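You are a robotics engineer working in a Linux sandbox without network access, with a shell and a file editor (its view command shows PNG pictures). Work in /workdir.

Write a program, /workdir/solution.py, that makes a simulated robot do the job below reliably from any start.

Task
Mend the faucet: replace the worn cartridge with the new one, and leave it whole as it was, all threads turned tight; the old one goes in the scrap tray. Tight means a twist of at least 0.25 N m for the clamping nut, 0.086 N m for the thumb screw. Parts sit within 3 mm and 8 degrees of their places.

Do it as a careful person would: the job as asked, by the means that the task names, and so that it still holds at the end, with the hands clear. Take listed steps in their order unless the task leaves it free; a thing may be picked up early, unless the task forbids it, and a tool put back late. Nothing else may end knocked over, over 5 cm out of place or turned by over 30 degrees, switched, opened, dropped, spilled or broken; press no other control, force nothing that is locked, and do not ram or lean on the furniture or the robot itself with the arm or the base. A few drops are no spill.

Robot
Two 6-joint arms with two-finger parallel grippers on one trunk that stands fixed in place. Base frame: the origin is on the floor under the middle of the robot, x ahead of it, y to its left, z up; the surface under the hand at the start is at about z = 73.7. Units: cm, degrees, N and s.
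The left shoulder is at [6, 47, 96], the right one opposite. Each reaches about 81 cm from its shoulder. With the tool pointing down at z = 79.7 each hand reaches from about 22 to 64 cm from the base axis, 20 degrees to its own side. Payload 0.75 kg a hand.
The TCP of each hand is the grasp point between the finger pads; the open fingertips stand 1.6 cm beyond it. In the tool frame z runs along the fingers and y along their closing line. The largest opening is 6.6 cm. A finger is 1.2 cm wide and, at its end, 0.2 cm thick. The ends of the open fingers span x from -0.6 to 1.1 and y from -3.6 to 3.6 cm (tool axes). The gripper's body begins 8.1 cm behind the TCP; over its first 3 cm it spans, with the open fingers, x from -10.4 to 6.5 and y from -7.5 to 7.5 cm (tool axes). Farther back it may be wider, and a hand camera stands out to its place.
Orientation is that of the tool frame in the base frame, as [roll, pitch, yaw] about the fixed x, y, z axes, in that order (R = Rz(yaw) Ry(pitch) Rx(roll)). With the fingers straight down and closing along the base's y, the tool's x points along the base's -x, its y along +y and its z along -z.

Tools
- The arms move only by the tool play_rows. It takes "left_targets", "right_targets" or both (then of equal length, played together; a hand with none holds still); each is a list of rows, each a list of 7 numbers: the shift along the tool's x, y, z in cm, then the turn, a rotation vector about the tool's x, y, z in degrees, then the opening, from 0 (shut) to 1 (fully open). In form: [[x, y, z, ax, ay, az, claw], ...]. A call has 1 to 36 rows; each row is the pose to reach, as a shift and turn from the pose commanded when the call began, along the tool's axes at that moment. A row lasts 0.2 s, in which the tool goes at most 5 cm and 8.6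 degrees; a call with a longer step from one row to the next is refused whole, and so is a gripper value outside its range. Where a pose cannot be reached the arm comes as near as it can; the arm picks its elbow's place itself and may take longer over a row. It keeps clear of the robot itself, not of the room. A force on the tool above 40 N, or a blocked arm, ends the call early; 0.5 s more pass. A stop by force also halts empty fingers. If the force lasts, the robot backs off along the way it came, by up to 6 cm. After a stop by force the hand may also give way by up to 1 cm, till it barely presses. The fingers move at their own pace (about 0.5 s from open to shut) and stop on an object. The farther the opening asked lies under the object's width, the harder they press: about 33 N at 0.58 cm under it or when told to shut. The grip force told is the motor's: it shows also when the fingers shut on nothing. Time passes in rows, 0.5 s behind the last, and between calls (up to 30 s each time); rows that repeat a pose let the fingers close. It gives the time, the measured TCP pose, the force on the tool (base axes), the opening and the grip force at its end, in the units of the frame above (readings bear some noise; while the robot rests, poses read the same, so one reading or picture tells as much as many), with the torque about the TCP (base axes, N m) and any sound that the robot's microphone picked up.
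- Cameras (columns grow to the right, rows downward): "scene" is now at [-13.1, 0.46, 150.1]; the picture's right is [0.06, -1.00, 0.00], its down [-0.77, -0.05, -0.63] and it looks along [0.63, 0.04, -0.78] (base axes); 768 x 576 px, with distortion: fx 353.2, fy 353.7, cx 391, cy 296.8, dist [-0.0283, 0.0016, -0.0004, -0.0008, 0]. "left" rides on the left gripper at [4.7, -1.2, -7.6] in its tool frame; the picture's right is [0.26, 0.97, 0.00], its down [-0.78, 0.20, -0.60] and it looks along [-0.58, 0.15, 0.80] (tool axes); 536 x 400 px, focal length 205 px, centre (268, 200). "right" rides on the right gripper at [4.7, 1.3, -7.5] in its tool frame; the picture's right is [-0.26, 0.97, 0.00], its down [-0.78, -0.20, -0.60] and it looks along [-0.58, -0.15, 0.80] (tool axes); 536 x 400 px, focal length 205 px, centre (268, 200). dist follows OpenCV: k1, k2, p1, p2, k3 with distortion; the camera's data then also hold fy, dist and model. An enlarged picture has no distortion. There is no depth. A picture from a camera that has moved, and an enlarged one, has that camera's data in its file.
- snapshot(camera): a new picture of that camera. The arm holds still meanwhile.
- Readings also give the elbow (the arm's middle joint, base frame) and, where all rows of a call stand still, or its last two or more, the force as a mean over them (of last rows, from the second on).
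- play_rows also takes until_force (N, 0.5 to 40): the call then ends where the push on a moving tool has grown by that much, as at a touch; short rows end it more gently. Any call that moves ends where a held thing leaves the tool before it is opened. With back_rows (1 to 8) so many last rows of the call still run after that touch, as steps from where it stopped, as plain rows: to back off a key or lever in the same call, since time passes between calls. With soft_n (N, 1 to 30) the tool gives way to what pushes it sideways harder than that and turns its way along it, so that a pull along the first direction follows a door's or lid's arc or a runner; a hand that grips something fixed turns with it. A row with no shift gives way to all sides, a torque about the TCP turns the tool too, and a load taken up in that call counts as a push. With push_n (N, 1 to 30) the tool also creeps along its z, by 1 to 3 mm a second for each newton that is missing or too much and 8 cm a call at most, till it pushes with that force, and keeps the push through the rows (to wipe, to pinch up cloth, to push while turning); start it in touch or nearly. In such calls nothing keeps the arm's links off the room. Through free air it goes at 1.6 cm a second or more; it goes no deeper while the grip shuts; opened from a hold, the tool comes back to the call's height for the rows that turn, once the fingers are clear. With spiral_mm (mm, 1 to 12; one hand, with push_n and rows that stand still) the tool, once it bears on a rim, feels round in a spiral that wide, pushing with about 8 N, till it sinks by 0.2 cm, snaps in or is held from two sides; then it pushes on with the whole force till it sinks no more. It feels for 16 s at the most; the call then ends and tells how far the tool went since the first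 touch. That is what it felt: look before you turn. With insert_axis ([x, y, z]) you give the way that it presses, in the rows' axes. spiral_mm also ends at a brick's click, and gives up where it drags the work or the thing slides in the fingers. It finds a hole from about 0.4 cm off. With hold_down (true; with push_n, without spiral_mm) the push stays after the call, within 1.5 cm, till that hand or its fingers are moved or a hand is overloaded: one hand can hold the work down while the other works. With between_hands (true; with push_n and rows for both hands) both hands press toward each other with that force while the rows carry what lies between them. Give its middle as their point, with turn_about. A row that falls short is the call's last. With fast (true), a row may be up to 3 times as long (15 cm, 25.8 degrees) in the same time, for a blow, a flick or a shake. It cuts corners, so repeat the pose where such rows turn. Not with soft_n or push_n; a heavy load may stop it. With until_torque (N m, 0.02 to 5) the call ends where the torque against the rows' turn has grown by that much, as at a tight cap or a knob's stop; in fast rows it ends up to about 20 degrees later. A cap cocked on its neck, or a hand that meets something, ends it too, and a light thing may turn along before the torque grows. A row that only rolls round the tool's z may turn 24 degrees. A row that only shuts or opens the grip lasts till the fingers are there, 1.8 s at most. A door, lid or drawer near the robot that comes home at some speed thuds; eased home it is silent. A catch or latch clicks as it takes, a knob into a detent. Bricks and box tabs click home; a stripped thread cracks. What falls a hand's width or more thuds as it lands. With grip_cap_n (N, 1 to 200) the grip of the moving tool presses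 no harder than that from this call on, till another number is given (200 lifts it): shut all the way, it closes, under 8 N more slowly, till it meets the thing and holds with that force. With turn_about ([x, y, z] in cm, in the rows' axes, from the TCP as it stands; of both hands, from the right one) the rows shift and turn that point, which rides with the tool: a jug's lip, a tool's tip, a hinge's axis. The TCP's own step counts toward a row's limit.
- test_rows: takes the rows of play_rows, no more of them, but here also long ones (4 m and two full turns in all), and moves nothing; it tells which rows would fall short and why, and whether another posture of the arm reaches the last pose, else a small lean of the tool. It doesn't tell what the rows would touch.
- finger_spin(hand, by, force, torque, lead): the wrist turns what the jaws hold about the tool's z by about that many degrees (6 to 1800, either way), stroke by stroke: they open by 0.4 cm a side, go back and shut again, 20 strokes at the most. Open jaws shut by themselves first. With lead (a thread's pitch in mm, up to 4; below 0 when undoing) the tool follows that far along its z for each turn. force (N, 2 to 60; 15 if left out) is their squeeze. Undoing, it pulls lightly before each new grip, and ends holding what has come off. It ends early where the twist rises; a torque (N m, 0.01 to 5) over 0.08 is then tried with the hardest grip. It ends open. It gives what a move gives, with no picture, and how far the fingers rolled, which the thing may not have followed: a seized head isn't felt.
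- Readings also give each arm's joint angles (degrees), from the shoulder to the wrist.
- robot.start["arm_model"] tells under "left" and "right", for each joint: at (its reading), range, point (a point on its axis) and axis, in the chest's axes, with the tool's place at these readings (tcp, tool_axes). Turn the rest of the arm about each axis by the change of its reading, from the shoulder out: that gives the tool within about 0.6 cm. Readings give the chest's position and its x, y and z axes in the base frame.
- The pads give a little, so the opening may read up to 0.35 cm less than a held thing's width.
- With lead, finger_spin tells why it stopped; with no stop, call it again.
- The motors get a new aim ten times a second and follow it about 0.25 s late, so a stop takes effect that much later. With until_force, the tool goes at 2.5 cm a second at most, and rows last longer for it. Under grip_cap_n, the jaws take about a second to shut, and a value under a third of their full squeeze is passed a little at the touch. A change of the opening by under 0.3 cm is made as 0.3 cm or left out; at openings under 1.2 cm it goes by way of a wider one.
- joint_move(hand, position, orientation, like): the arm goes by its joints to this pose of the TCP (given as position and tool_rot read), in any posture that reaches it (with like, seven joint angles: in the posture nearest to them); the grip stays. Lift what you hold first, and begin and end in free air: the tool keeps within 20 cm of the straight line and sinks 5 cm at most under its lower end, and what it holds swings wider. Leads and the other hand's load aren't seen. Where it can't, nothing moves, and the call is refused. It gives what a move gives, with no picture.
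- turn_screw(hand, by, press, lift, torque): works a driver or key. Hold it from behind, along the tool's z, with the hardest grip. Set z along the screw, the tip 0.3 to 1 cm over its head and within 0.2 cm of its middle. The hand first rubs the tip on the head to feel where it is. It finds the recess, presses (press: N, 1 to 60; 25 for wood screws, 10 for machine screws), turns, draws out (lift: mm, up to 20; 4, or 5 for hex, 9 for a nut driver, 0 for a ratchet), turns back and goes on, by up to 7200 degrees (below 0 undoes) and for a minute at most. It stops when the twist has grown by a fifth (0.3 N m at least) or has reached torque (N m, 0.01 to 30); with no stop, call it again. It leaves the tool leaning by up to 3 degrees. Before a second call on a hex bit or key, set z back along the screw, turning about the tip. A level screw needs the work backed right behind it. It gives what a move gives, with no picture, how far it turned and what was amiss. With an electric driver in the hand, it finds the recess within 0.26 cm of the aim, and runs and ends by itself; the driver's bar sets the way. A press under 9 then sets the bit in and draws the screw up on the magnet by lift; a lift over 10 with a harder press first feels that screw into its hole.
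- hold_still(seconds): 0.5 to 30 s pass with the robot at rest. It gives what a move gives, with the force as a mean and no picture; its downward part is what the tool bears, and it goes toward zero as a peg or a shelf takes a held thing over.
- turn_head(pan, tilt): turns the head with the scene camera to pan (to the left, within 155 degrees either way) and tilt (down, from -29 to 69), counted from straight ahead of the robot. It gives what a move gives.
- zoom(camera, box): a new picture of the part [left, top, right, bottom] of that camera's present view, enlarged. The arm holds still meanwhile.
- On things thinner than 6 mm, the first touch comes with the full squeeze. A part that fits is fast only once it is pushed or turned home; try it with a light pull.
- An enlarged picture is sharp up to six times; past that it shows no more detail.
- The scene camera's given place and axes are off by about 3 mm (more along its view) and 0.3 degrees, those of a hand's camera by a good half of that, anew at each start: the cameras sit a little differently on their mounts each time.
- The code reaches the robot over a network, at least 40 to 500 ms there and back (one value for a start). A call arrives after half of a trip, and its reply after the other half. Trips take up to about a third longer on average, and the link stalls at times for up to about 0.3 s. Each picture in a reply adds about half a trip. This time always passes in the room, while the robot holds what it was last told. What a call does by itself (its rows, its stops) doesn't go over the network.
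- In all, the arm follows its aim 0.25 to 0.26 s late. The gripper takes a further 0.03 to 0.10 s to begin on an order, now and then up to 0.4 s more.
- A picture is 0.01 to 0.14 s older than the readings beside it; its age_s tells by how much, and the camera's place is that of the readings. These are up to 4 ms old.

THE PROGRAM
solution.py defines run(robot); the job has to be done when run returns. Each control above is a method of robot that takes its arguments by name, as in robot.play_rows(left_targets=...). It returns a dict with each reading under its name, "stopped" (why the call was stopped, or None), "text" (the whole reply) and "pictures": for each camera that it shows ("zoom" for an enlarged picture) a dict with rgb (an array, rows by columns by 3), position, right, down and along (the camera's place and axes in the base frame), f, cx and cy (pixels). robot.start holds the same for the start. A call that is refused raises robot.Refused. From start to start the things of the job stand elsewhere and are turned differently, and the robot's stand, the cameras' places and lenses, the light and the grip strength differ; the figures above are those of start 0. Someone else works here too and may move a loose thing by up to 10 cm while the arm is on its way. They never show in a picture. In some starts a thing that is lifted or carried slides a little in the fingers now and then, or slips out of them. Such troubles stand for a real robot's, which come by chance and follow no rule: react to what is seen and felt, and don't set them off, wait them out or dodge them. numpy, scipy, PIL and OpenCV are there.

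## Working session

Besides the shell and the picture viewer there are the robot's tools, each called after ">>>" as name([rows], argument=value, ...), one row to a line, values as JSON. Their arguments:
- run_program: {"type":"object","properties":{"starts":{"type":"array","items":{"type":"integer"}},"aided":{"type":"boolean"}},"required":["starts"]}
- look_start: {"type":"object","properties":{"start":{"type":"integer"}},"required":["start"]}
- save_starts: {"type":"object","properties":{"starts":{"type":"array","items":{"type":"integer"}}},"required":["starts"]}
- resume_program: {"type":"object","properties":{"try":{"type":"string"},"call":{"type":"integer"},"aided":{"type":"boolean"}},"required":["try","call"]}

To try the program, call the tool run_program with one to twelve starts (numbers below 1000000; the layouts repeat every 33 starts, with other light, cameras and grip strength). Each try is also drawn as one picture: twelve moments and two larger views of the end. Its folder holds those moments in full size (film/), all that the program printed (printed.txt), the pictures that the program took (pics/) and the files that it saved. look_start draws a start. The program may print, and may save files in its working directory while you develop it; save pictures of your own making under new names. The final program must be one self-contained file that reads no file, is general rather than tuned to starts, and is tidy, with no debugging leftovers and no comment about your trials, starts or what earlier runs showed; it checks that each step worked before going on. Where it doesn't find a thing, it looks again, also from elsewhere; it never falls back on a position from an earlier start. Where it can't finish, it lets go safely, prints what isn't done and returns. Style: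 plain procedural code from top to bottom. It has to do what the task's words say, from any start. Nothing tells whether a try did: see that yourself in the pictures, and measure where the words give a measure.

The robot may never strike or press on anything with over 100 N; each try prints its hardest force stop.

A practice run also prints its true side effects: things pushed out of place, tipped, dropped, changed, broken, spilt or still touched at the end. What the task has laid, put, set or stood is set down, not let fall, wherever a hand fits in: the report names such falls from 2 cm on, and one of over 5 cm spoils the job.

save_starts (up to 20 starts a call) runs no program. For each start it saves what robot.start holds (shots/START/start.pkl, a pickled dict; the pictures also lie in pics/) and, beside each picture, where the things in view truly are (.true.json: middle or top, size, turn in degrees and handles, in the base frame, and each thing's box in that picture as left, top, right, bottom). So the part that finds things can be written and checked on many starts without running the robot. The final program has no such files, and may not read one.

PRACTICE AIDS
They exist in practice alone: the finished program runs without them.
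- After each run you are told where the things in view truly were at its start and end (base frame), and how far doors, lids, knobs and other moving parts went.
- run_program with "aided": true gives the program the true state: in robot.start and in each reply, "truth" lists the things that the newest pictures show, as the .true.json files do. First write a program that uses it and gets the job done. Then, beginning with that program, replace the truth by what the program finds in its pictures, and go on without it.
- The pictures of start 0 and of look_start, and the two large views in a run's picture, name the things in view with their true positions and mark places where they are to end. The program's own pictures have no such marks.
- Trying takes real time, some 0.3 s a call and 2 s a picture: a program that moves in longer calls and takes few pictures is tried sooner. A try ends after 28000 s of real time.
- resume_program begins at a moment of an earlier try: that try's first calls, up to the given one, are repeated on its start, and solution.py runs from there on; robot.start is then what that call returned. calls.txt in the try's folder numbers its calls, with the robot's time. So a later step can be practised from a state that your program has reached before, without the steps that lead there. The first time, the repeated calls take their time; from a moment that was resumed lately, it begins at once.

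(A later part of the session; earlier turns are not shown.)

```bash
cd /workdir && wc -l src/*.py && cat src/a_geom.py src/d_arm.py
```

```text
  123 src/a_geom.py
   57 src/b_shapes.py
  162 src/c_fit.py
  157 src/d_arm.py
  103 src/e_look.py
  242 src/f_find.py
  207 src/g_plan.py
  315 src/h_steps.py
  182 src/i_job.py
 1548 total
from functools import lru_cache
from types import SimpleNamespace

import cv2
import numpy as np
from scipy import ndimage
from scipy.optimize import least_squares
from scipy.spatial import ConvexHull, KDTree
from scipy.spatial.transform import Rotation

UP = np.array([0.0, 0.0, 1.0])


class Mishap(Exception):
    """A step went wrong in a way that another try may mend."""


class Stuck(Exception):
    """The job can't go on."""


# ---------------------------------------------------------------- geometry (cm, degrees; a pose is a 4 x 4 matrix)

def turn(vector):
    return cv2.Rodrigues(np.radians(np.asarray(vector, float)))[0]


def turn_of(matrix):
    return Rotation.from_matrix(matrix[:3, :3]).as_rotvec(degrees=True)


def frame(place=(0, 0, 0), axes=np.eye(3)):
    pose = np.eye(4)
    pose[:3, :3], pose[:3, 3] = axes, place
    return pose


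def upright(place, yaw=0.0):
    return frame(place, turn([0, 0, yaw]))


def inverse(pose):
    return frame(-pose[:3, :3].T @ pose[:3, 3], pose[:3, :3].T)


def apply(pose, points):
    return np.asarray(points, float) @ pose[:3, :3].T + pose[:3, 3]


def raised(pose, height):
    return frame(UP * height) @ pose


def turned(pose, vector, centre):
    return frame(centre, turn(vector)) @ frame(-np.asarray(centre)) @ pose


def yaw_of(pose):
    return float(np.degrees(np.arctan2(pose[1, 0], pose[0, 0])))


def tilt_of(pose):
    return float(np.degrees(np.arccos(np.clip(pose[2, 2], -1, 1))))


def levelled(pose, height):
    """A pose made upright, or else rolled till its y is level, about the point at this height on its axis."""
    point, axis = apply(pose, UP * height), pose[:3, 2]
    if tilt_of(pose) < 7:
        return upright(point - UP * height, yaw_of(pose))
    if abs(tilt_of(pose) - 90) > 45:
        return pose
    side = np.cross(UP, axis) / length(axis[:2])
    return frame(pose[:3, 3], np.column_stack([np.cross(side, axis), side, axis]))


def wrap(angle, period=360.0):
    return (angle + period / 2) % period - period / 2


def length(vector):
    return float(np.linalg.norm(vector))


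# ---------------------------------------------------------------- shapes: convex solids with the edges that a camera sees

def segment(a, b, gap):
    a, b = np.asarray(a, float), np.asarray(b, float)
    count = max(1, int(round(length(b - a) / gap)))
    points = a + np.outer((np.arange(count) + 0.5) / count, b - a)
    return np.hstack([points, np.tile((b - a) / length(b - a), (count, 1))])


def circle(radius, z, gap, x=0.0, y=0.0):
    a = np.linspace(0, 2 * np.pi, max(10, int(2 * np.pi * radius / gap)), endpoint=False)
    return np.column_stack([x + radius * np.cos(a), y + radius * np.sin(a), z + 0 * a, -np.sin(a), np.cos(a), 0 * a])


def solid(corners, edges=(), profile=(), gap=0.2):
    corners = np.asarray(corners, float).reshape(-1, 3)
    planes = np.unique(ConvexHull(corners).equations.round(5), axis=0) if len(corners) else None
    return {"corners": corners, "planes": planes, "edges": np.vstack([np.zeros((0, 6)), *edges]), "profile": profile, "gap": gap}


def box(xs, ys, zs, gap=0.2, pose=np.eye(4)):
    corners = apply(pose, [[x, y, z] for x in xs for y in ys for z in zs])
    return solid(corners, [segment(corners[i], corners[i | bit], gap) for i in range(8) for bit in (1, 2, 4) if not i & bit])


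def lathe(profile, creases=None, gap=0.2):
    rims = profile if creases is None else [profile[i] for i in creases]
    corners = np.vstack([circle(r, z, r / 4)[:, :3] for r, z in profile])
    return solid(corners, [circle(r, z, gap) for r, z in rims], profile, gap)


def mark(radius, z, x=0.0, y=0.0, gap=0.2):
    return solid([], [circle(radius, z, gap, x, y)])


def lifted(shape, z):
    return [dict(piece, corners=piece["corners"] + UP * z, edges=piece["edges"] + [0, 0, z, 0, 0, 0],
                 planes=None if piece["planes"] is None else piece["planes"] @ frame(-UP * z),
                 profile=[(r, h + z) for r, h in piece["profile"]]) for piece in shape]


# ---------------------------------------------------------------- the arms
# arm.aim is the commanded pose and arm.angles are the joints as read. arm.errors tell how the arm truly differs:
# six joint offsets, a shift of its foot, and a shift and turn of its camera. All other poses are true ones.

FULL_WIDTH = 6.6
FLANGE = turn([0, 90, 0])
STIFFNESS = np.array([75.0, 460, 400, 18, 65, 18])  # N cm per degree


def chain(arm, angles):
    """The tool's pose at these joint angles, and each joint's axis and place."""
    axes, place, joints = np.eye(3), arm.shoulder, []
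    for angle, axis, link in zip(angles, (2, 1, 1, 0, 1, 0), (0, arm.links[0], arm.links[1], 0, 0, arm.links[2])):
        joints.append((axes[:, axis], place))
        axes = axes @ turn(np.eye(3)[axis] * angle)
        place = place + axes[:, 0] * link
    return frame(place, axes @ FLANGE), joints


def leverage(arm, angles):
    """How far the tool rises for a radian of each joint."""
    tool, joints = chain(arm, angles)
    return np.array([np.cross(axis, tool[:3, 3] - place)[2] for axis, place in joints])


def joint_angles(arm, pose):
    upper, fore, hand = arm.links
    wrist = pose[:3, 3] - hand * pose[:3, 2] - arm.shoulder
    elbow = np.arccos(np.clip((wrist @ wrist - upper ** 2 - fore ** 2) / (2 * upper * fore), -1, 1))
    lift = np.arctan2(wrist[2], np.hypot(*wrist[:2])) + np.arctan2(fore * np.sin(elbow), upper + fore * np.cos(elbow))
    heading = np.arctan2(wrist[1], wrist[0])
    rest = turn([0, np.degrees(lift - elbow), 0]) @ turn([0, 0, -np.degrees(heading)]) @ pose[:3, :3] @ FLANGE.T
    return np.degrees([heading, -lift, elbow, np.arctan2(rest[1, 0], -rest[2, 0]),
                       np.arccos(np.clip(rest[0, 0], -1, 1)), np.arctan2(rest[0, 1], rest[0, 2])])


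def make_arm(robot, side):
    model = robot.start["arm_model"][side]
    chest = frame(robot.start["chest position"], np.transpose(robot.start["chest axes"]))
    corners = apply(chest, [model["point"][1], model["point"][3], model["point"][5], model["tcp"]])
    arm = SimpleNamespace(robot=robot, side=side, shoulder=corners[0], links=np.linalg.norm(np.diff(corners, axis=0), axis=1),
                          errors=np.zeros(15), sightings=[], opening=FULL_WIDTH, aim=None, held=None, hold=None,
                          snapped=False, missed=None, view=robot.start["pictures"][side],
                          lag=np.array([[-0.2, -1.65, -0.8, -0.12, -0.2, -0.3], [0.15, -0.3, 0.0, 0.12, 0.15, 0.2]]))
    note(arm, robot.start)
    tool, joints = chain(arm, arm.angles)
    arm.camera = arm.mount = inverse(tool) @ camera_pose(robot.start["pictures"][side])
    arm.limits = np.array([sorted(angle + np.sign(axis @ chest[:3, :3] @ model["axis"][j]) * (np.array(model["range"][j]) - model["at"][j]))
                           for j, angle, (axis, _) in zip((0, 1, 3, 4, 5, 6), arm.angles, joints)]).T
    return arm


def note(arm, reply):
    axes = Rotation.from_euler("xyz", reply[arm.side + "_tool_rot"], degrees=True).as_matrix()
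    arm.angles = joint_angles(arm, frame(reply[arm.side + "_position"], axes))
    arm.width, arm.torque = reply[arm.side + "_grip_width"], np.array(reply[arm.side + "_torque"])
    arm.posture = list(reply[arm.side + "_joint angles"])
    arm.snapped |= "snap" in (reply.get("heard") or "")
    return reply


def true_pose(arm, angles, errors):
    return frame(errors[6:9]) @ chain(arm, angles + errors[:6])[0]


def tool_pose(arm):
    return true_pose(arm, arm.angles, arm.errors)


def angles_for(arm, pose):
    return joint_angles(arm, frame(-arm.errors[6:9]) @ pose) - arm.errors[:6]


def reaches(arm, pose):
    angles = angles_for(arm, pose)
    return angles[2] > 24 and angles[4] > 20 and (angles > arm.limits[0] + 4).all() and (angles < arm.limits[1] - 4).all()


def heading_to(arm, place):
    return float(np.degrees(np.arctan2(place[1] - arm.shoulder[1], place[0] - arm.shoulder[0])))


def pointing_down(place, yaw=0.0, lean=0.0):
    """The tool facing along yaw with its camera behind it, and its fingers swung forward from the vertical by lean."""
    return frame(place, turn([0, 0, yaw]) @ turn([0, 180 - lean, 0]))


def swing_to(arm, pose):
    """Go by the joints, after which the commanded pose is known."""
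    arm.aim = chain(arm, angles_for(arm, pose) + arm.lag.mean(axis=0))[0]
    note(arm, arm.robot.joint_move(hand=arm.side, position=arm.aim[:3, 3].tolist(), like=arm.posture,
                                   orientation=Rotation.from_matrix(arm.aim[:3, :3]).as_euler("xyz", degrees=True).tolist()))


def between(start, goal, step, swing):
    """Poses on the straight way to the goal, at most step cm and swing degrees apart."""
    shift, rotation = goal[:3, 3] - start[:3, 3], turn_of(inverse(start) @ goal)
    count = max(1, int(np.ceil(max(length(shift) / step, length(rotation) / swing))))
    return [frame(start[:3, 3] + shift * k / count, start[:3, :3] @ turn(rotation * k / count)) for k in range(1, count + 1)]


def play(arm, aims):
    """Command these poses one after the other; tells whether the robot let all of them run."""
    aims = [pose for a, b in zip([arm.aim] + aims, aims) for pose in between(a, b, 6, 24)]
    for first in range(0, len(aims), 36):
        steps = [inverse(arm.aim) @ pose for pose in aims[first:first + 36]]
        rows = [np.r_[step[:3, 3], turn_of(step), arm.opening / FULL_WIDTH].tolist() for step in steps]
        stopped = note(arm, arm.robot.play_rows(fast=True, **{arm.side + "_targets": rows}))["stopped"]
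        arm.aim = aims[first:first + 36][-1]
        if stopped:
            swing_to(arm, tool_pose(arm))
        if arm.held and arm.width < WIDTH[arm.held] * 0.6:
            raise Mishap(f"the {arm.held} slipped out of the fingers")
        if stopped:
            return False
    return True


def follow(arm, path, push=None):
    """Lead the tool along these poses, commanding each joint ahead by the lag that its friction and load give it.

    With push, the tool may be in touch and bears down by that many newtons; without, the lags are learnt anew at the end.
    """
    last, way, aims = arm.angles, np.zeros(6), []
    for pose in path:
        angles = angles_for(arm, pose)
        way, last = np.clip(way + (angles - last) / 0.08, -1, 1), angles
        order = angles + arm.lag.mean(axis=0) + way * (arm.lag[1] - arm.lag[0]) / 2
        if push:
            order -= push * leverage(arm, angles) / STIFFNESS
        aims.append(chain(arm, order)[0])
    start = arm.angles  # dev
    done = play(arm, aims + aims[-1:])
    TRACE.append((arm.side, start, last, way, order, arm.angles, push, len(path), len(LOG) + BASE))  # dev
    if done and push is None:
        for j in np.flatnonzero((abs(way) == 1) & (abs(last - arm.angles) < 1.5)):
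            arm.lag[int(way[j] > 0), j] += 0.6 * (last - arm.angles)[j]
    return done


def move(arm, goal, step=3.0, push=None):
    return follow(arm, between(tool_pose(arm), goal, step, 10), push)


def settle(arm, goal, within=0.08):
    for _ in range(7):
        miss = (tool_pose(arm) - goal)[:3, 3] * [1, 1, 0.5]
        if length(miss) < within and length(turn_of(inverse(goal) @ tool_pose(arm))) < 0.8:
            return
        move(arm, goal, 1.0)


def set_grip(arm, opening, force=200):
    arm.opening = opening
    note(arm, arm.robot.play_rows(grip_cap_n=force, **{arm.side + "_targets": [[0, 0, 0, 0, 0, 0, opening / FULL_WIDTH]] * 2}))
```

```bash
cd /workdir && cat src/h_steps.py
```

```text
def locate_tray(job):
    near = job.faucet[:3, 3] - [0, 20, 0] if job.tray is None else job.tray[:3, 3]
    for view in look_around(job, near):
        tray = find_tray(job, view)
        if tray is not None:
            job.tray = tray
            return
    raise Stuck("the scrap tray isn't to be found")


def locate(job, name):
    """Find a part that is in no known place: back on the faucet if it fell there, or else lying about."""
    if fell_on_faucet(job):
        park(job, job.worker)
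        error = seat_error(job, name)
        if error and error[0] < CAUGHT[name]:
            mount(job, name, error[0])
            return
    for view in look_around(job, job.last_seen):
        pose = find_part(job, view, name)
        if pose is not None:
            job.loose[name] = levelled(pose, TIP[name] + 1)
            print("located", name, pose[:3, 3], "tilt", tilt_of(pose)); tr(TRUE_NAME[name])  # dev
            return
    raise Stuck(f"the {name} isn't to be found")


# ---------------------------------------------------------------- handling the parts

ENTRY = {"new cartridge": 1.96, "nut": 2.1, "dome": 2.8, "lever": 1.95, "screw": 1.2}  # over its seat, a part meets a narrow fit
CAUGHT = {"worn cartridge": 1.3, "new cartridge": 1.3, "nut": 0.75, "dome": 0.8, "lever": 0.7, "screw": 0.6}  # under this height it has entered that fit
SEATED = {"new cartridge": 0.55, "nut": 0.8, "dome": 0.35, "lever": 0.38, "screw": 0.6}  # and under this it is in place
PUSHES = {"new cartridge": (0, 3, 6, 9, 12, 16), "dome": (0, 4, 8, 12, 16, 20), "lever": (0, 2, 4)}
PITCH = {"nut": 0.15, "screw": 0.07}
THREAD_TURNS = 3.3
TIGHT = {"nut": 0.25, "screw": 0.086}  # N m
FEELING_LEAN = 15  # when the hand leans more, the joints' friction blurs the twist that it feels, and the slipping grip has to set it


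def mount(job, name, height):
    job.mounted[name] = height
    if name == "lever" and job.screw_in_lever:
        job.mounted["screw"] = max(height, THREAD_TURNS * PITCH["screw"])


def unmount(job, name):
    if name in ("lever", "screw"):
        job.screw_in_lever = name == "lever" and "screw" in job.mounted
    for part in list(job.mounted)[list(job.mounted).index(name):]:
        del job.mounted[part]


def height_over(arm, pose):
    return (tool_pose(arm) @ arm.hold - pose)[2, 3]


def grasp(arm, name, pose, force=200):
    """Shut the fingers on a part; where they catch on something wider under it, try a little higher."""
    start = tool_pose(arm)
    for height in (0, 0.25, 0.5):
        if height:
            settle(arm, raised(start, height), 0.1)
        set_grip(arm, 0, force)
        show(arm, "grasp " + name)  # dev
        excess = arm.width - WIDTH[name] + 0.1
        if abs(excess) < 0.4:
            arm.held, arm.hold = name, inverse(tool_pose(arm)) @ pose
            return
        set_grip(arm, max(open_width(name), min(arm.width + 0.6, FULL_WIDTH)))
        if excess < 0:
            break
    arm.missed = name
    raise Mishap(f"the fingers didn't get hold of the {name}")


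def release(arm):
    move(arm, tool_pose(arm), push=0)
    set_grip(arm, open_width(arm.held))
    arm.held = None


def light_step(arm):
    """How far past a touch the hand may be sent down for it to bear on with some 6 N."""
    return float(np.clip(6 * np.radians(leverage(arm, arm.angles) ** 2 / STIFFNESS).sum(), 0.25, 0.7))


def work_down(arm, target, twist, push=0):
    """Let the held part down by one step toward the target, twisting it to and fro; gives how far it sank."""
    before = height_over(arm, target)
    goal = raised(target, before - light_step(arm))
    path = between(tool_pose(arm), goal @ inverse(arm.hold), 0.3, 5)
    if twist:
        path += [goal @ upright(0, twist * a) @ inverse(arm.hold) for a in (0.6, 1, 0.4, -0.4, -1, -0.4, 0.4, 0.7, 0, -0.5, 0)]
    follow(arm, path, push)
    print("      down", twist, push, (tool_pose(arm) @ arm.hold - target)[:3, 3], arm.robot.last[arm.side + "_force"], TRUTH.get(TRUE_NAME[arm.held], {}).get("centre"))  # dev
    return before - height_over(arm, target)


def lower(arm, target, floor, twist=0):
    """Let the held part down till it bears on something or is only floor cm over the target."""
    while height_over(arm, target) > floor:
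        if work_down(arm, target, 0) < 0.3 * light_step(arm) and (not twist or work_down(arm, target, twist) < 0.12):
            break


def reach_mounted(job, arm, name, grip):
    place = place_on_faucet(job, name)
    above = raised(place @ grip, max(faucet_top(job) + 1.2 - place[2, 3] - TIP[name], 2))
    take_turn(job, arm)
    set_grip(arm, FULL_WIDTH)
    travel(job, arm, above)
    sight(job, arm)
    set_grip(arm, open_width(name))
    settle(arm, above, 0.2)
    move(arm, place @ grip, 1.0)
    settle(arm, place @ grip, 0.12)


def swivel(arm, place, name, lean, last, push=None):
    """Swing the hand round a part's axis to this yaw."""
    middle = heading_to(arm, place[:3, 3]) - yaw_of(place)
    first = middle + wrap(yaw_of(inverse(place) @ tool_pose(arm)) + 180 - middle)
    count = int(abs(last - first) / (8 if lean else 20 if push is None else 15)) + 1
    follow(arm, [place @ grip_on(name, yaw, lean) for yaw in np.linspace(first, last, count + 1)[1:]], push)


def comes_free(arm, pull=0):
    """Try the held part with a pull."""
    before = tool_pose(arm)
    move(arm, raised(before, 0.7), 0.3, push=-pull)
    show(arm, "pulled %d %.2f" % (pull, (tool_pose(arm) - before)[2, 3])); tr(TRUE_NAME[arm.held])  # dev
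    return (tool_pose(arm) - before)[2, 3] > 0.3


def unscrew(job, arm, name):
    """Undo a thread stroke by stroke; ends with the free part in the fingers."""
    lean, low, high = plan_strokes(job, arm, name)
    print("strokes", name, lean, low, high)  # dev
    reach_mounted(job, arm, name, grip_on(name, low, lean))
    turns = job.mounted[name] / PITCH[name]
    while turns < 2.5 * THREAD_TURNS:
        grasp(arm, name, place_on_faucet(job, name))
        turns += (high - low) / 360
        job.mounted[name] = min(turns, THREAD_TURNS) * PITCH[name]
        place = place_on_faucet(job, name)
        swivel(arm, place, name, lean, high, 0)
        show(arm, "turned %.2f" % turns); tr(TRUE_NAME[name])  # dev
        if turns > THREAD_TURNS and comes_free(arm, 1):
            return
        release(arm)
        swivel(arm, place, name, lean, low)
        settle(arm, place @ grip_on(name, low, lean), 0.15)
    raise Stuck(f"the {name} doesn't come undone")


def take_off(job, arm, name):
    """Free a part and draw it straight up off the faucet."""
    place = place_on_faucet(job, name)
    if name in PITCH and job.mounted[name] < THREAD_TURNS * PITCH[name] + 0.2:
        unscrew(job, arm, name)
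    else:
        plan = name == "worn cartridge" and plan_grip(job, [arm], name, place, goals_of(job, name)) or plan_grip(job, [arm], name, place)
        if not plan:
            raise Stuck(f"the {name} is out of reach")
        reach_mounted(job, arm, name, plan[1])
        grasp(arm, name, place)
        if not any(comes_free(arm, pull) for pull in (1, 5, 10, 15, 20, 25)):
            release(arm)
            raise Mishap(f"the {name} doesn't come off")
    unmount(job, name)
    place = upright(place[:3, 3], yaw_of(tool_pose(arm) @ arm.hold))
    for pull in (0, 0, 0, 5, 10, 15):
        if height_over(arm, place) < 1.5:
            move(arm, raised(place, height_over(arm, place) + 1.2) @ inverse(arm.hold), 0.4, push=-pull)
    move(arm, raised(place, faucet_top(job) + 1.2 - place[2, 3]) @ inverse(arm.hold), 0.6, push=0)
    check_hold(job, arm)
    tr(TRUE_NAME[name])  # dev


def set_down(job, arm, target):
    name = arm.held
    travel(job, arm, raised(target, 3.5) @ inverse(arm.hold))
    check_hold(job, arm)
    if within_tray(job, target[:3, 3], 0) and not tray_is_there(job, hand_view(arm)):
        locate_tray(job)
        if not within_tray(job, target[:3, 3], 3):
            raise Mishap("the scrap tray has been moved")
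    move(arm, raised(target, 0.9) @ inverse(arm.hold), 0.8)
    lower(arm, target, -2)
    pose = tool_pose(arm) @ arm.hold
    print("set down", name, pose[:3, 3], "over", height_over(arm, target), "tilt", tilt_of(pose)); tr(TRUE_NAME[name])  # dev
    if abs(height_over(arm, target)) > 1.3:
        job.bare &= np.linalg.norm(GRID[..., :2] - target[:2, 3], axis=2) > 4
        raise Mishap(f"the {name} finds no footing there")
    release(arm)
    job.last_seen = pose[:3, 3]
    if tilt_of(target) < 1:
        job.loose[name] = upright(pose[:3, 3], yaw_of(pose))
    move(arm, raised(tool_pose(arm), 4), 1.0)


def lay_down(job, arm, toward, suits=lambda spot: True):
    """Set the held part down on bare table, as near to upright as the grip allows, and if possible in a pose that suits."""
    for tilt in (90, 180) if arm.held == "screw" else (0, 10, 20, 90, 180):
        spots = free_spots(job, arm, toward, tilt)
        for first in spots:
            set_down(job, arm, first if suits(first) else next(filter(suits, spots), first))
            return
    raise Stuck(f"there is no room for the {arm.held}")


def pick_up(job, arm, name, grip):
    expected = job.loose[name]
    take_turn(job, arm)
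    set_grip(arm, FULL_WIDTH)
    travel(job, arm, raised(expected @ grip, 5.5))
    for height, span in ((4, 70), (0, 30)):
        if not look_at_loose(job, arm, name, span):
            job.last_seen = job.loose.pop(name)[:3, 3]
            raise Mishap(f"the {name} is no longer where it was")
        if length((job.loose[name] - expected)[:2, 3]) > 2.5 or length(turn_of(inverse(expected) @ job.loose[name])) > 25:
            raise Mishap(f"the {name} lies otherwise than it seemed")
        if height:
            set_grip(arm, open_width(name))
            settle(arm, raised(job.loose[name] @ grip, height), 0.25)
            move(arm, raised(job.loose[name] @ grip, 0.5), 1.0)
    settle(arm, job.loose[name] @ grip, 0.12)
    grasp(arm, name, job.loose[name])
    del job.loose[name]
    move(arm, raised(tool_pose(arm), 3), 0.8, push=0)
    check_hold(job, arm)
    tr(TRUE_NAME[name])  # dev


def insert(job, arm, target):
    """Bring the held part down onto the faucet till it has entered its fit, feeling round in a spiral if need be."""
    name = arm.held
    travel(job, arm, raised(target, faucet_top(job) + 1.0 - target[2, 3]) @ inverse(arm.hold))
    check_hold(job, arm)
    settle(arm, raised(target, faucet_top(job) + 0.6 - target[2, 3]) @ inverse(arm.hold), 0.15)
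    for attempt in range(12):
        aside = frame(0.13 * np.sqrt(max(attempt - 1, 0)) * turn([0, 0, 137.5 * attempt])[0]) @ target
        settle(arm, raised(aside, ENTRY[name] + 0.45) @ inverse(arm.hold))
        lower(arm, aside, 0.15, 10 if name in ROUND else 6)
        print("   insert", name, attempt, "%.2f" % height_over(arm, target)); tr(TRUE_NAME[name])  # dev
        if height_over(arm, target) < CAUGHT[name]:
            return
        move(arm, raised(aside, ENTRY[name] + 0.45) @ inverse(arm.hold), 0.5, push=0)
        check_hold(job, arm)
    raise Mishap(f"the {name} doesn't go in")


def put_on(job, arm, target):
    """Fit the held part and press it home; the dome is home when it has snapped on."""
    name, arm.snapped = arm.held, False
    insert(job, arm, target)
    for push in PUSHES.get(name, ()):
        work_down(arm, target, 5, push)
        if height_over(arm, target) < (-0.6 if name == "dome" else 0.1) or arm.snapped and push:
            break
    release(arm)
    mount(job, name, THREAD_TURNS * PITCH.get(name, 0))
    tr(TRUE_NAME[name])  # dev
    move(arm, raised(tool_pose(arm), 3), 1.0)


def twist_of(arm):
    """The torque that the wrist's last joint puts on the held part about the vertical, clockwise."""
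    axis = tool_pose(arm)[:3, 2]
    readings = [arm.torque] + [note(arm, arm.robot.hold_still(seconds=0.5))[arm.side + "_torque"] for _ in range(2)]
    return float(np.mean(readings, axis=0) @ axis / axis[2])


def pull_tight(job, arm, name, lean, first, last):
    """One stroke in small steps, with a grip that slips at about twice the twist asked for; tells whether that twist was felt."""
    place, (step, force) = seat_of(job, name), {"nut": (2.5, 27), "screw": (5, 32)}[name]
    swivel(arm, place, name, lean, first - step)
    idle, twist = twist_of(arm), 0
    grasp(arm, name, place, force)
    for yaw in np.arange(first - step, last + step, -step)[:12]:
        swivel(arm, place, name, lean, yaw - step, 0)
        twist = max(twist, twist_of(arm) - idle)
        show(arm, "tight idle %.3f twist %.3f lag %s" % (idle, twist, TRACE[-1][4] - TRACE[-1][5])); tr(TRUE_NAME[name])  # dev
        if twist > 1.8 * TIGHT[name] and lean < FEELING_LEAN:
            break
    release(arm)
    return twist > 1.3 * TIGHT[name]


def screw_in(job, arm, name):
    """Run a thread down with a light grip that slips once it is home, then pull it tight."""
    lean, low, high = plan_strokes(job, arm, name)
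    print("strokes", name, lean, low, high)  # dev
    reach_mounted(job, arm, name, grip_on(name, high, lean))
    angle_left, pulls = 360 * job.mounted[name] / PITCH[name] + (0 if lean < FEELING_LEAN else 60), 0
    while pulls < 8:
        place = place_on_faucet(job, name)
        if angle_left > 0:
            stroke = min(angle_left, high - low)
            grasp(arm, name, place, 12 if pulls < 2 else 22)
            swivel(arm, place, name, lean, high - stroke, 3)
            show(arm, "in %.0f lag %s" % (angle_left, (TRACE[-1][4] - TRACE[-1][5]))); tr(TRUE_NAME[name])  # dev
            angle_left -= stroke
            job.mounted[name] = angle_left / 360 * PITCH[name]
            release(arm)
        elif pull_tight(job, arm, name, lean, high, low) or (lean >= FEELING_LEAN and pulls):
            move(arm, raised(tool_pose(arm), 2), 1.0)
            return
        else:
            angle_left, pulls = 90, pulls + 1
        swivel(arm, place, name, lean, high)
        settle(arm, place @ grip_on(name, high, lean), 0.15)
    raise Mishap(f"the {name} doesn't get tight")
```

```bash
cd /workdir && cat src/i_job.py src/g_plan.py
```

```text
# ---------------------------------------------------------------- the steps of the job; each tells whether it is done

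def survey(job, name):
    """Find the faucet, the leaflet, the bare table, the scrap tray and the spare part."""
    job.faucet, job.loose = None, {}
    for view in look_around(job, np.array([38, 9, ROUGH_LEVEL])):
        job.faucet = find_faucet(job, view)
        if job.faucet is not None:
            job.worker, job.helper = sorted(job.arms.values(), key=lambda arm: length((arm.shoulder - job.faucet[:3, 3])[:2]))
            job.leaflet = find_leaflet(job, view)
            job.bare, job.clutter = map_table(job, view)
            locate_tray(job)
            locate(job, name)
            job.clutter = map_table(job, view)[1]
            return True
    raise Stuck("the faucet isn't to be found")


def holder(job, name):
    return next((arm for arm in job.arms.values() if arm.held == name), None)


def fetch(job, name, arms, goals):
    """Get a part into a hand, if possible so that one of these arms can take it on to a goal; gives the arm that has it."""
    if holder(job, name) is None and name not in job.mounted and name not in job.loose:
        locate(job, name)
    if name in job.mounted:
        take_off(job, job.worker, name)
    elif name in job.loose:
        fallen = tilt_of(job.loose[name]) > 30 and name != "screw"
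        plan = not fallen and plan_grip(job, arms, name, job.loose[name], goals) or plan_grip(job, job.arms.values(), name, job.loose[name])
        if not plan:
            job.last_seen = job.loose.pop(name)[:3, 3]
            raise Mishap(f"the {name} lies out of reach")
        pick_up(job, plan[0], name, plan[1])
        if fallen:
            lay_down(job, plan[0], plan[0].shoulder * [1, 0.6, 1] + [40, 0, 0])
            raise Mishap(f"the {name} had fallen over")
    return holder(job, name)


def deliver(job, name, arms, put):
    """Take a part to its goal, or else to a place from which one of these arms can take it there; tells whether it has arrived."""
    goals = goals_of(job, name)
    arm = fetch(job, name, arms, goals)
    goal = easiest(job, arm, name, inverse(arm.hold), goals, obstacles(job))[1]
    if goal is None or not any(arm is other for other in arms):
        lay_down(job, arm, [28, 0, 0], lambda spot: plan_grip(job, arms, name, spot, goals))
        return False
    put(job, arm, goal)
    return True


def undo(job, name):
    """Undo a thread, and leave the part loose where it is."""
    unscrew(job, job.worker, name)
    move(job.worker, raised(tool_pose(job.worker), -0.5), 0.3, push=0)
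    release(job.worker)
    return True


def remove(job, name):
    """Take a part off the faucet and lay it aside."""
    if holder(job, name) is None and name not in job.mounted and name not in job.loose:
        locate(job, name)
    if name not in job.loose or job.loose[name][2, 3] > job.faucet[2, 3] + 5:
        lay_down(job, fetch(job, name, [job.worker], None), (job.faucet[:3, 3] + job.worker.shoulder + [40, 0, 0]) / 2)
    return True


def scrap(job, name):
    """Take a part to the scrap tray, unless it is seen to be in it."""
    if holder(job, name) is None and name not in job.mounted:
        if name in job.loose:
            job.last_seen = job.loose.pop(name)[:3, 3]
        locate_tray(job)
        locate(job, name)
        if name in job.loose and within_tray(job, apply(job.loose[name], UP * 2.5), 1):
            return True
    return deliver(job, name, list(job.arms.values()), set_down)


def check_seat(job, name, allowed):
    """Have the head look whether a part sits in its place, at most this high over it."""
    park(job, job.worker)
    error = seat_error(job, name)
    if error is None:
        unmount(job, name)
        job.last_seen = job.faucet[:3, 3]
        raise Mishap(f"the {name} isn't on the faucet")
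    if error[0] < allowed and (name != "lever" or abs(error[1]) < 6):
        return True
    mount(job, name, error[0])
    return False


def install(job, name):
    if name not in job.mounted and not deliver(job, name, [job.worker], put_on):
        return False
    if not check_seat(job, name, SEATED[name]):
        take_off(job, job.worker, name)
        raise Mishap(f"the {name} didn't sit right")
    return True


def tighten(job, name):
    if name not in job.mounted and not install(job, name):
        return False
    screw_in(job, job.worker, name)
    return name == "screw" or check_seat(job, name, 0.33)


STEPS = [(survey, "new cartridge"), (undo, "screw"), (remove, "lever"), (remove, "dome"), (remove, "nut"), (scrap, "worn cartridge"),
         (install, "new cartridge"), (tighten, "nut"), (install, "dome"), (install, "lever"), (tighten, "screw"),
         (scrap, "worn cartridge")]


def take_stock(job):
    """After a mishap: note what has left the fingers, let go of what is still on the faucet, and look for what wasn't there."""
    for arm in job.arms.values():
        missed, arm.missed = arm.missed, None
        if arm.held and arm.width < WIDTH[arm.held] * 0.6:
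            arm.held, job.last_seen = None, tool_pose(arm)[:3, 3]
            move(arm, raised(tool_pose(arm), 1))
        elif arm.held in job.mounted:
            release(arm)
        elif missed in job.mounted:
            check_seat(job, missed, SEATED.get(missed, 0.5))


def persist(job, step, name):
    """Try a step till it has worked."""
    for _ in range(12):
        try:
            checkpoint(job, step.__name__ + " " + name)  # dev
            take_stock(job)
            if step(job, name):
                return
        except (Mishap, job.robot.Refused) as mishap:
            print(f"Trying again: {mishap}")
            tell("[%d] MISHAP %s" % (len(LOG) + BASE, mishap))  # dev
    raise Stuck("too many tries failed")


def withdraw(job):
    """Set down whatever a hand still holds, and take both arms out of the way."""
    for arm in 2 * list(job.arms.values()):
        try:
            take_stock(job)
            if arm.held:
                lay_down(job, arm, tool_pose(arm)[:3, 3])
            park(job, arm)
        except (Mishap, Stuck, job.robot.Refused) as trouble:
            print(f"The {arm.side} arm isn't out of the way yet: {trouble}")


def new_job(robot):
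    return SimpleNamespace(robot=robot, arms={side: make_arm(robot, side) for side in ("left", "right")}, worker=None, helper=None,
                           faucet=None, tray=None, leaflet=None, bare=None, clutter=np.zeros((0, 3)), loose={}, done=0,
                           mounted=dict.fromkeys(["worn cartridge", "nut", "dome", "lever", "screw"], 0.0),
                           screw_in_lever=True, last_seen=np.array([24, 3, ROUGH_LEVEL]))


def run(robot):
    job = new_job(robot)
    if BASE: job = restore(robot)  # dev
    JOB[:] = [job]  # dev
    try:
        for arm in job.arms.values():
            if BASE: break  # dev
            swing_to(arm, rest_pose(arm))
        for step, name in STEPS[job.done:]:
            persist(job, step, name)
            job.done += 1
        print("The faucet is mended, and the worn cartridge is in the scrap tray.")
    except (Stuck, robot.Refused) as trouble:
        print(f"Giving up: {trouble}")
        tell("STUCK", trouble)  # dev
        print("Not done:", ", ".join(f"{step.__name__} the {name}" for step, name in STEPS[max(job.done, 1):]))
    withdraw(job)


# ---------------------------------------------------------------- choosing grips and ways

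ROUND = ("nut", "dome", "screw")
TIP = {"worn cartridge": 4.85, "new cartridge": 4.85, "nut": 0.55, "dome": 0.7, "lever": 0.45, "screw": 0.25}  # fingertips over the foot
WIDTH = {"worn cartridge": 0.98, "new cartridge": 0.98, "nut": 4.42, "dome": 5.05, "lever": 3.8, "screw": 1.74}
LEANS = (0, 10, 18, 25, 32, 38, 44, 50, 58, 66)


def open_width(name):
    return min(WIDTH[name] + (1.4 if name == "screw" else 2.2), FULL_WIDTH)


def grip_on(name, yaw, lean):
    """The tool's pose in the part's frame, with the middle of the pads on the part's axis."""
    height = TIP[name] + 0.6 * abs(np.cos(np.radians(lean))) + abs(np.sin(np.radians(lean)))
    return pointing_down(UP * height, yaw, lean) @ frame([0, 0, -1])


def seat_of(job, name):
    return raised(job.faucet, SEAT[name])


def place_on_faucet(job, name):
    return raised(seat_of(job, name), job.mounted[name])


def faucet_top(job):
    return points_of(faucet_shape(job.mounted), job.faucet)[:, 2].max()


def obstacles(job):
    return np.vstack([job.clutter] + [points_of(shape, pose) for shape, pose in known_things(job)])


def clearance(shape, pose, points):
    local = apply(inverse(pose), points).T
    return min((piece["planes"][:, :3] @ local + piece["planes"][:, 3:]).max(axis=0).min() for piece in shape if piece["planes"] is not None)


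def strain(job, arm, hand, tool, points, rise):
    """How awkward it is to work at this pose and to rise from it; infinite where that can't be done."""
    if not (reaches(arm, tool) and reaches(arm, raised(tool, rise))):
        return np.inf
    room = min(clearance(hand, raised(tool, height), points) for height in (0, rise / 2, rise))
    if room < 0.1 or apply(tool, np.vstack([piece["corners"] for piece in hand[2:]]))[:, 2].min() < job.faucet[2, 3] + 0.5:
        return np.inf
    angles, spread = angles_for(arm, tool), length((tool[:3, 3] - arm.shoulder)[:2])
    return (angles[5] / 110) ** 4 + (angles[3] / 45) ** 2 + (180 - tilt_of(tool)) / 20 + 1 / (room + 0.3) + 20 / angles[2] + (32 / spread) ** 6


def rise_from(job, name, pose):
    """How far the hand rises straight up from a part's place: clear of what lies under it where it sits on the faucet."""
    if length((pose - job.faucet)[:2, 3]) > 1:
        return 6.0
    return {"nut": 6.7, "dome": 7.0}.get(name, 3.2)


def easiest(job, arm, name, grip, poses, points):
    """Of these poses of a part, the one that is the easiest with this grip, as (strain, pose)."""
    hand = hand_shape(open_width(name))
    choices = [(strain(job, arm, hand, pose @ grip, points, rise_from(job, name, pose)), pose) for pose in poses]
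    return min([(np.inf, None)] + choices, key=lambda item: item[0])


def plan_grip(job, arms, name, source, targets=None):
    """The arm and grip that take a part the most easily from source, and on to one of the targets if any are given.

    A fallen part is taken from as near to its top as the hand gets, so that it can be stood up.
    """
    yaws = range(0, 360, 90) if "cartridge" in name else range(0, 360, 20)
    if name == "lever":
        yaws = [side + a for side in (0, 180) for a in range(-45, 46, 15)]
    fallen = tilt_of(source) > 30
    points, best = obstacles(job), (np.inf, None)
    for lean in sorted(range(-175, 181, 5), key=abs) if fallen else LEANS:
        for arm in arms if abs(lean) / (10 if targets else 20) < best[0] else ():
            for grip in [grip_on(name, yaw, lean) for yaw in yaws if abs((source @ upright(0, yaw))[2, 1]) < 0.3]:
                total = easiest(job, arm, name, grip, [source], points)[0] + (abs(lean) / 4 if fallen and not targets else 0)
                if targets and total < best[0]:
                    total += easiest(job, arm, name, grip, targets, points)[0]
                best = min(best, (total, (arm, grip)), key=lambda item: item[0])
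    return best[1]


def plan_strokes(job, arm, name):
    """The least lean that leaves the hand room to turn a threaded part, and the yaws between which it can go."""
    seat, points = seat_of(job, name), obstacles(job)
    middle = round(heading_to(arm, seat[:3, 3]) - yaw_of(seat))
    choices = []
    for lean in LEANS:
        ends = [middle, middle]
        for end, way in enumerate((-5, 5)):
            while abs(ends[end] - middle) < 90 and easiest(job, arm, name, grip_on(name, ends[end] + way, lean), [seat], points)[0] < np.inf:
                ends[end] += way
        choices.append((lean, *ends))
    if not any(high - low >= 20 for _, low, high in choices):
        raise Stuck(f"the hand has no room to turn the {name}")
    return max(choices, key=lambda item: min(item[2] - item[1], 80) - item[0])


def goals_of(job, name):
    """The poses in which a part may end: on its seat, or in the middle of the scrap tray."""
    place = raised(job.tray, 0.4) if name == "worn cartridge" else seat_of(job, name)
    return [place @ upright(0, yaw) for yaw in range(0, 360, {"lever": 360, "new cartridge": 180}.get(name, 20))]


def free_spots(job, arm, toward, tilt):
    """Poses on bare table, well apart from other things, in which the arm can set down what it holds; the best first.

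    The part is tipped by tilt about the fingers' closing line, so that the hand leans less.
    """
    points, shape = obstacles(job), SHAPE[arm.held]
    tipped = frame(axes=turn(arm.hold[1, :3] * np.copysign(tilt, -arm.hold[0, 2])))
    tipped = raised(tipped, -points_of(shape, tipped)[:, 2].min())
    gaps = np.minimum(ndimage.distance_transform_edt(job.bare) * CELL + 1, KDTree(points[:, :2]).query(GRID[..., :2])[0])
    places, rooms = GRID[::3, ::3].reshape(-1, 3) + UP * job.faucet[2, 3], gaps[::3, ::3].ravel()
    costs = np.linalg.norm((places - toward)[:, :2], axis=1) / 10 + 50 / np.clip(rooms, 1, 9)
    for index in [index for index in costs.argsort() if rooms[index] > (6 if tilt else 3)]:
        facing = heading_to(arm, places[index]) - yaw_of(tipped @ inverse(arm.hold)) + 180
        poses = [upright(places[index], facing + yaw) @ tipped for yaw in range(-120, 121, 30)]
        poses = [pose for pose in poses if reaches(arm, pose @ inverse(arm.hold)) and at_places(gaps, points_of(shape, pose)).min() > 1.5]
        choices = [easiest(job, arm, arm.held, inverse(arm.hold), [pose], points) for pose in poses]
        yield from (pose for effort, pose in sorted(choices, key=lambda item: item[0])[:3] if effort < 7)


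def no_lower_than(arm, pose, level):
    """The pose raised to this level, and drawn in as far as the arm's length then asks."""
    pose, inward = raised(pose, max(level - pose[2, 3], 0)), np.r_[arm.shoulder[:2] - pose[:2, 3], 0]
    while angles_for(arm, pose)[2] < 15:
        pose = frame(0.3 * inward / length(inward)) @ pose
    return pose


def way_across(arm, start, goal, level):
    """The tool's way up to this level, across by the joints, and down to the goal."""
    ends = [no_lower_than(arm, pose, level) for pose in (start, goal)]
    first, last = (angles_for(arm, pose) for pose in ends)
    count = int(max(length((ends[1] - ends[0])[:3, 3]) / 3, abs(last - first).max() / 12)) + 2
    across = [true_pose(arm, first + (last - first) * share, arm.errors) for share in (1 - np.cos(np.linspace(0, np.pi, count + 1))) / 2]
    return between(start, ends[0], 3, 10), [no_lower_than(arm, pose, level) for pose in across], between(ends[1], goal, 3, 10)


def travel(job, arm, goal):
    """Go to the goal, crossing at the lowest level on which the hand and its load pass well clear of everything."""
    start, points = tool_pose(arm), obstacles(job)
    bodies = [(hand_shape(arm.width), np.eye(4))] + ([(shape_of(job, arm.held), arm.hold)] if arm.held else [])
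    hang = max(pose[2, 3] - points_of(shape, pose @ at)[:, 2].min() for shape, at in bodies for pose in (start, goal))
    for level in job.faucet[2, 3] + hang + np.arange(7.5, 29):
        up, across, down = way_across(arm, start, goal, level)
        if all(clearance(shape, pose @ at, points) > 1.5 for pose in across for shape, at in bodies):
            break
    if not follow(arm, up + across[1:] + down):
        raise Mishap("the arm met something on its way")


def rest_pose(arm):
    return pointing_down(arm.shoulder + [24, 0, 14])


def park(job, arm):
    if length((tool_pose(arm) - rest_pose(arm))[:3, 3]) > 5:
        travel(job, arm, rest_pose(arm))


def calibrate(job, arm):
    """Look at the faucet from as near as is safe, with the wrist rolled in three ways."""
    centre, hand, points = apply(job.faucet, UP * 16), hand_shape(FULL_WIDTH), obstacles(job)
    for roll in (0, -60, 60, -30, 30, 0):
        nearest = 9 if arm.sightings else 13
        poses = [pointing_down(centre, heading_to(arm, centre), lean) @ frame([0, 0, -distance], turn([0, 0, roll]))
                 for distance in range(nearest, 40, 3) for lean in LEANS]
        poses = [pose for pose in poses if reaches(arm, raised(pose, 1)) and clearance(hand, pose, points) > nearest / 4]
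        if poses and len(arm.sightings) < 3:
            travel(job, arm, poses[0])
            sight(job, arm)
    if arm is job.worker and len(arm.sightings) < 2:
        raise Stuck("the hand's camera doesn't make out the faucet")


def take_turn(job, arm):
    """Make way for this arm, and get to know it if it hasn't worked yet."""
    for other in job.arms.values():
        if other is not arm:
            park(job, other)
    if not arm.sightings:
        calibrate(job, arm)


def look_around(job, place):
    """Views of the table: by the head with the arms out of the way, then by the hands, from near this place outward."""
    for arm in job.arms.values():
        park(job, arm)
    for aside in (0, -30, 30):
        yield scene_view(job, pan_to(place) + aside)
    if job.faucet is None:
        return
    spots = sorted([[x, y] for x in (24, 40, 56) for y in range(-40, 61, 20)], key=lambda spot: length(spot - place[:2]))
    for spot in [place[:2]] + spots:
        hand, points = hand_shape(FULL_WIDTH), obstacles(job)
        choices = [(arm, upright([*spot, job.faucet[2, 3] + height], heading_to(arm, spot)) @ pointing_down([-back, 0, 0], 0, lean))
                   for back in (3, 10) for arm in (job.worker, job.helper) for lean in (0, 15, 30) for height in (19, 26)]
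        for arm, pose in [(arm, pose) for arm, pose in choices if not arm.held and reaches(arm, pose) and clearance(hand, pose, points) > 2.5][:1]:
            take_turn(job, arm)
            travel(job, arm, pose)
            yield hand_view(arm)
```

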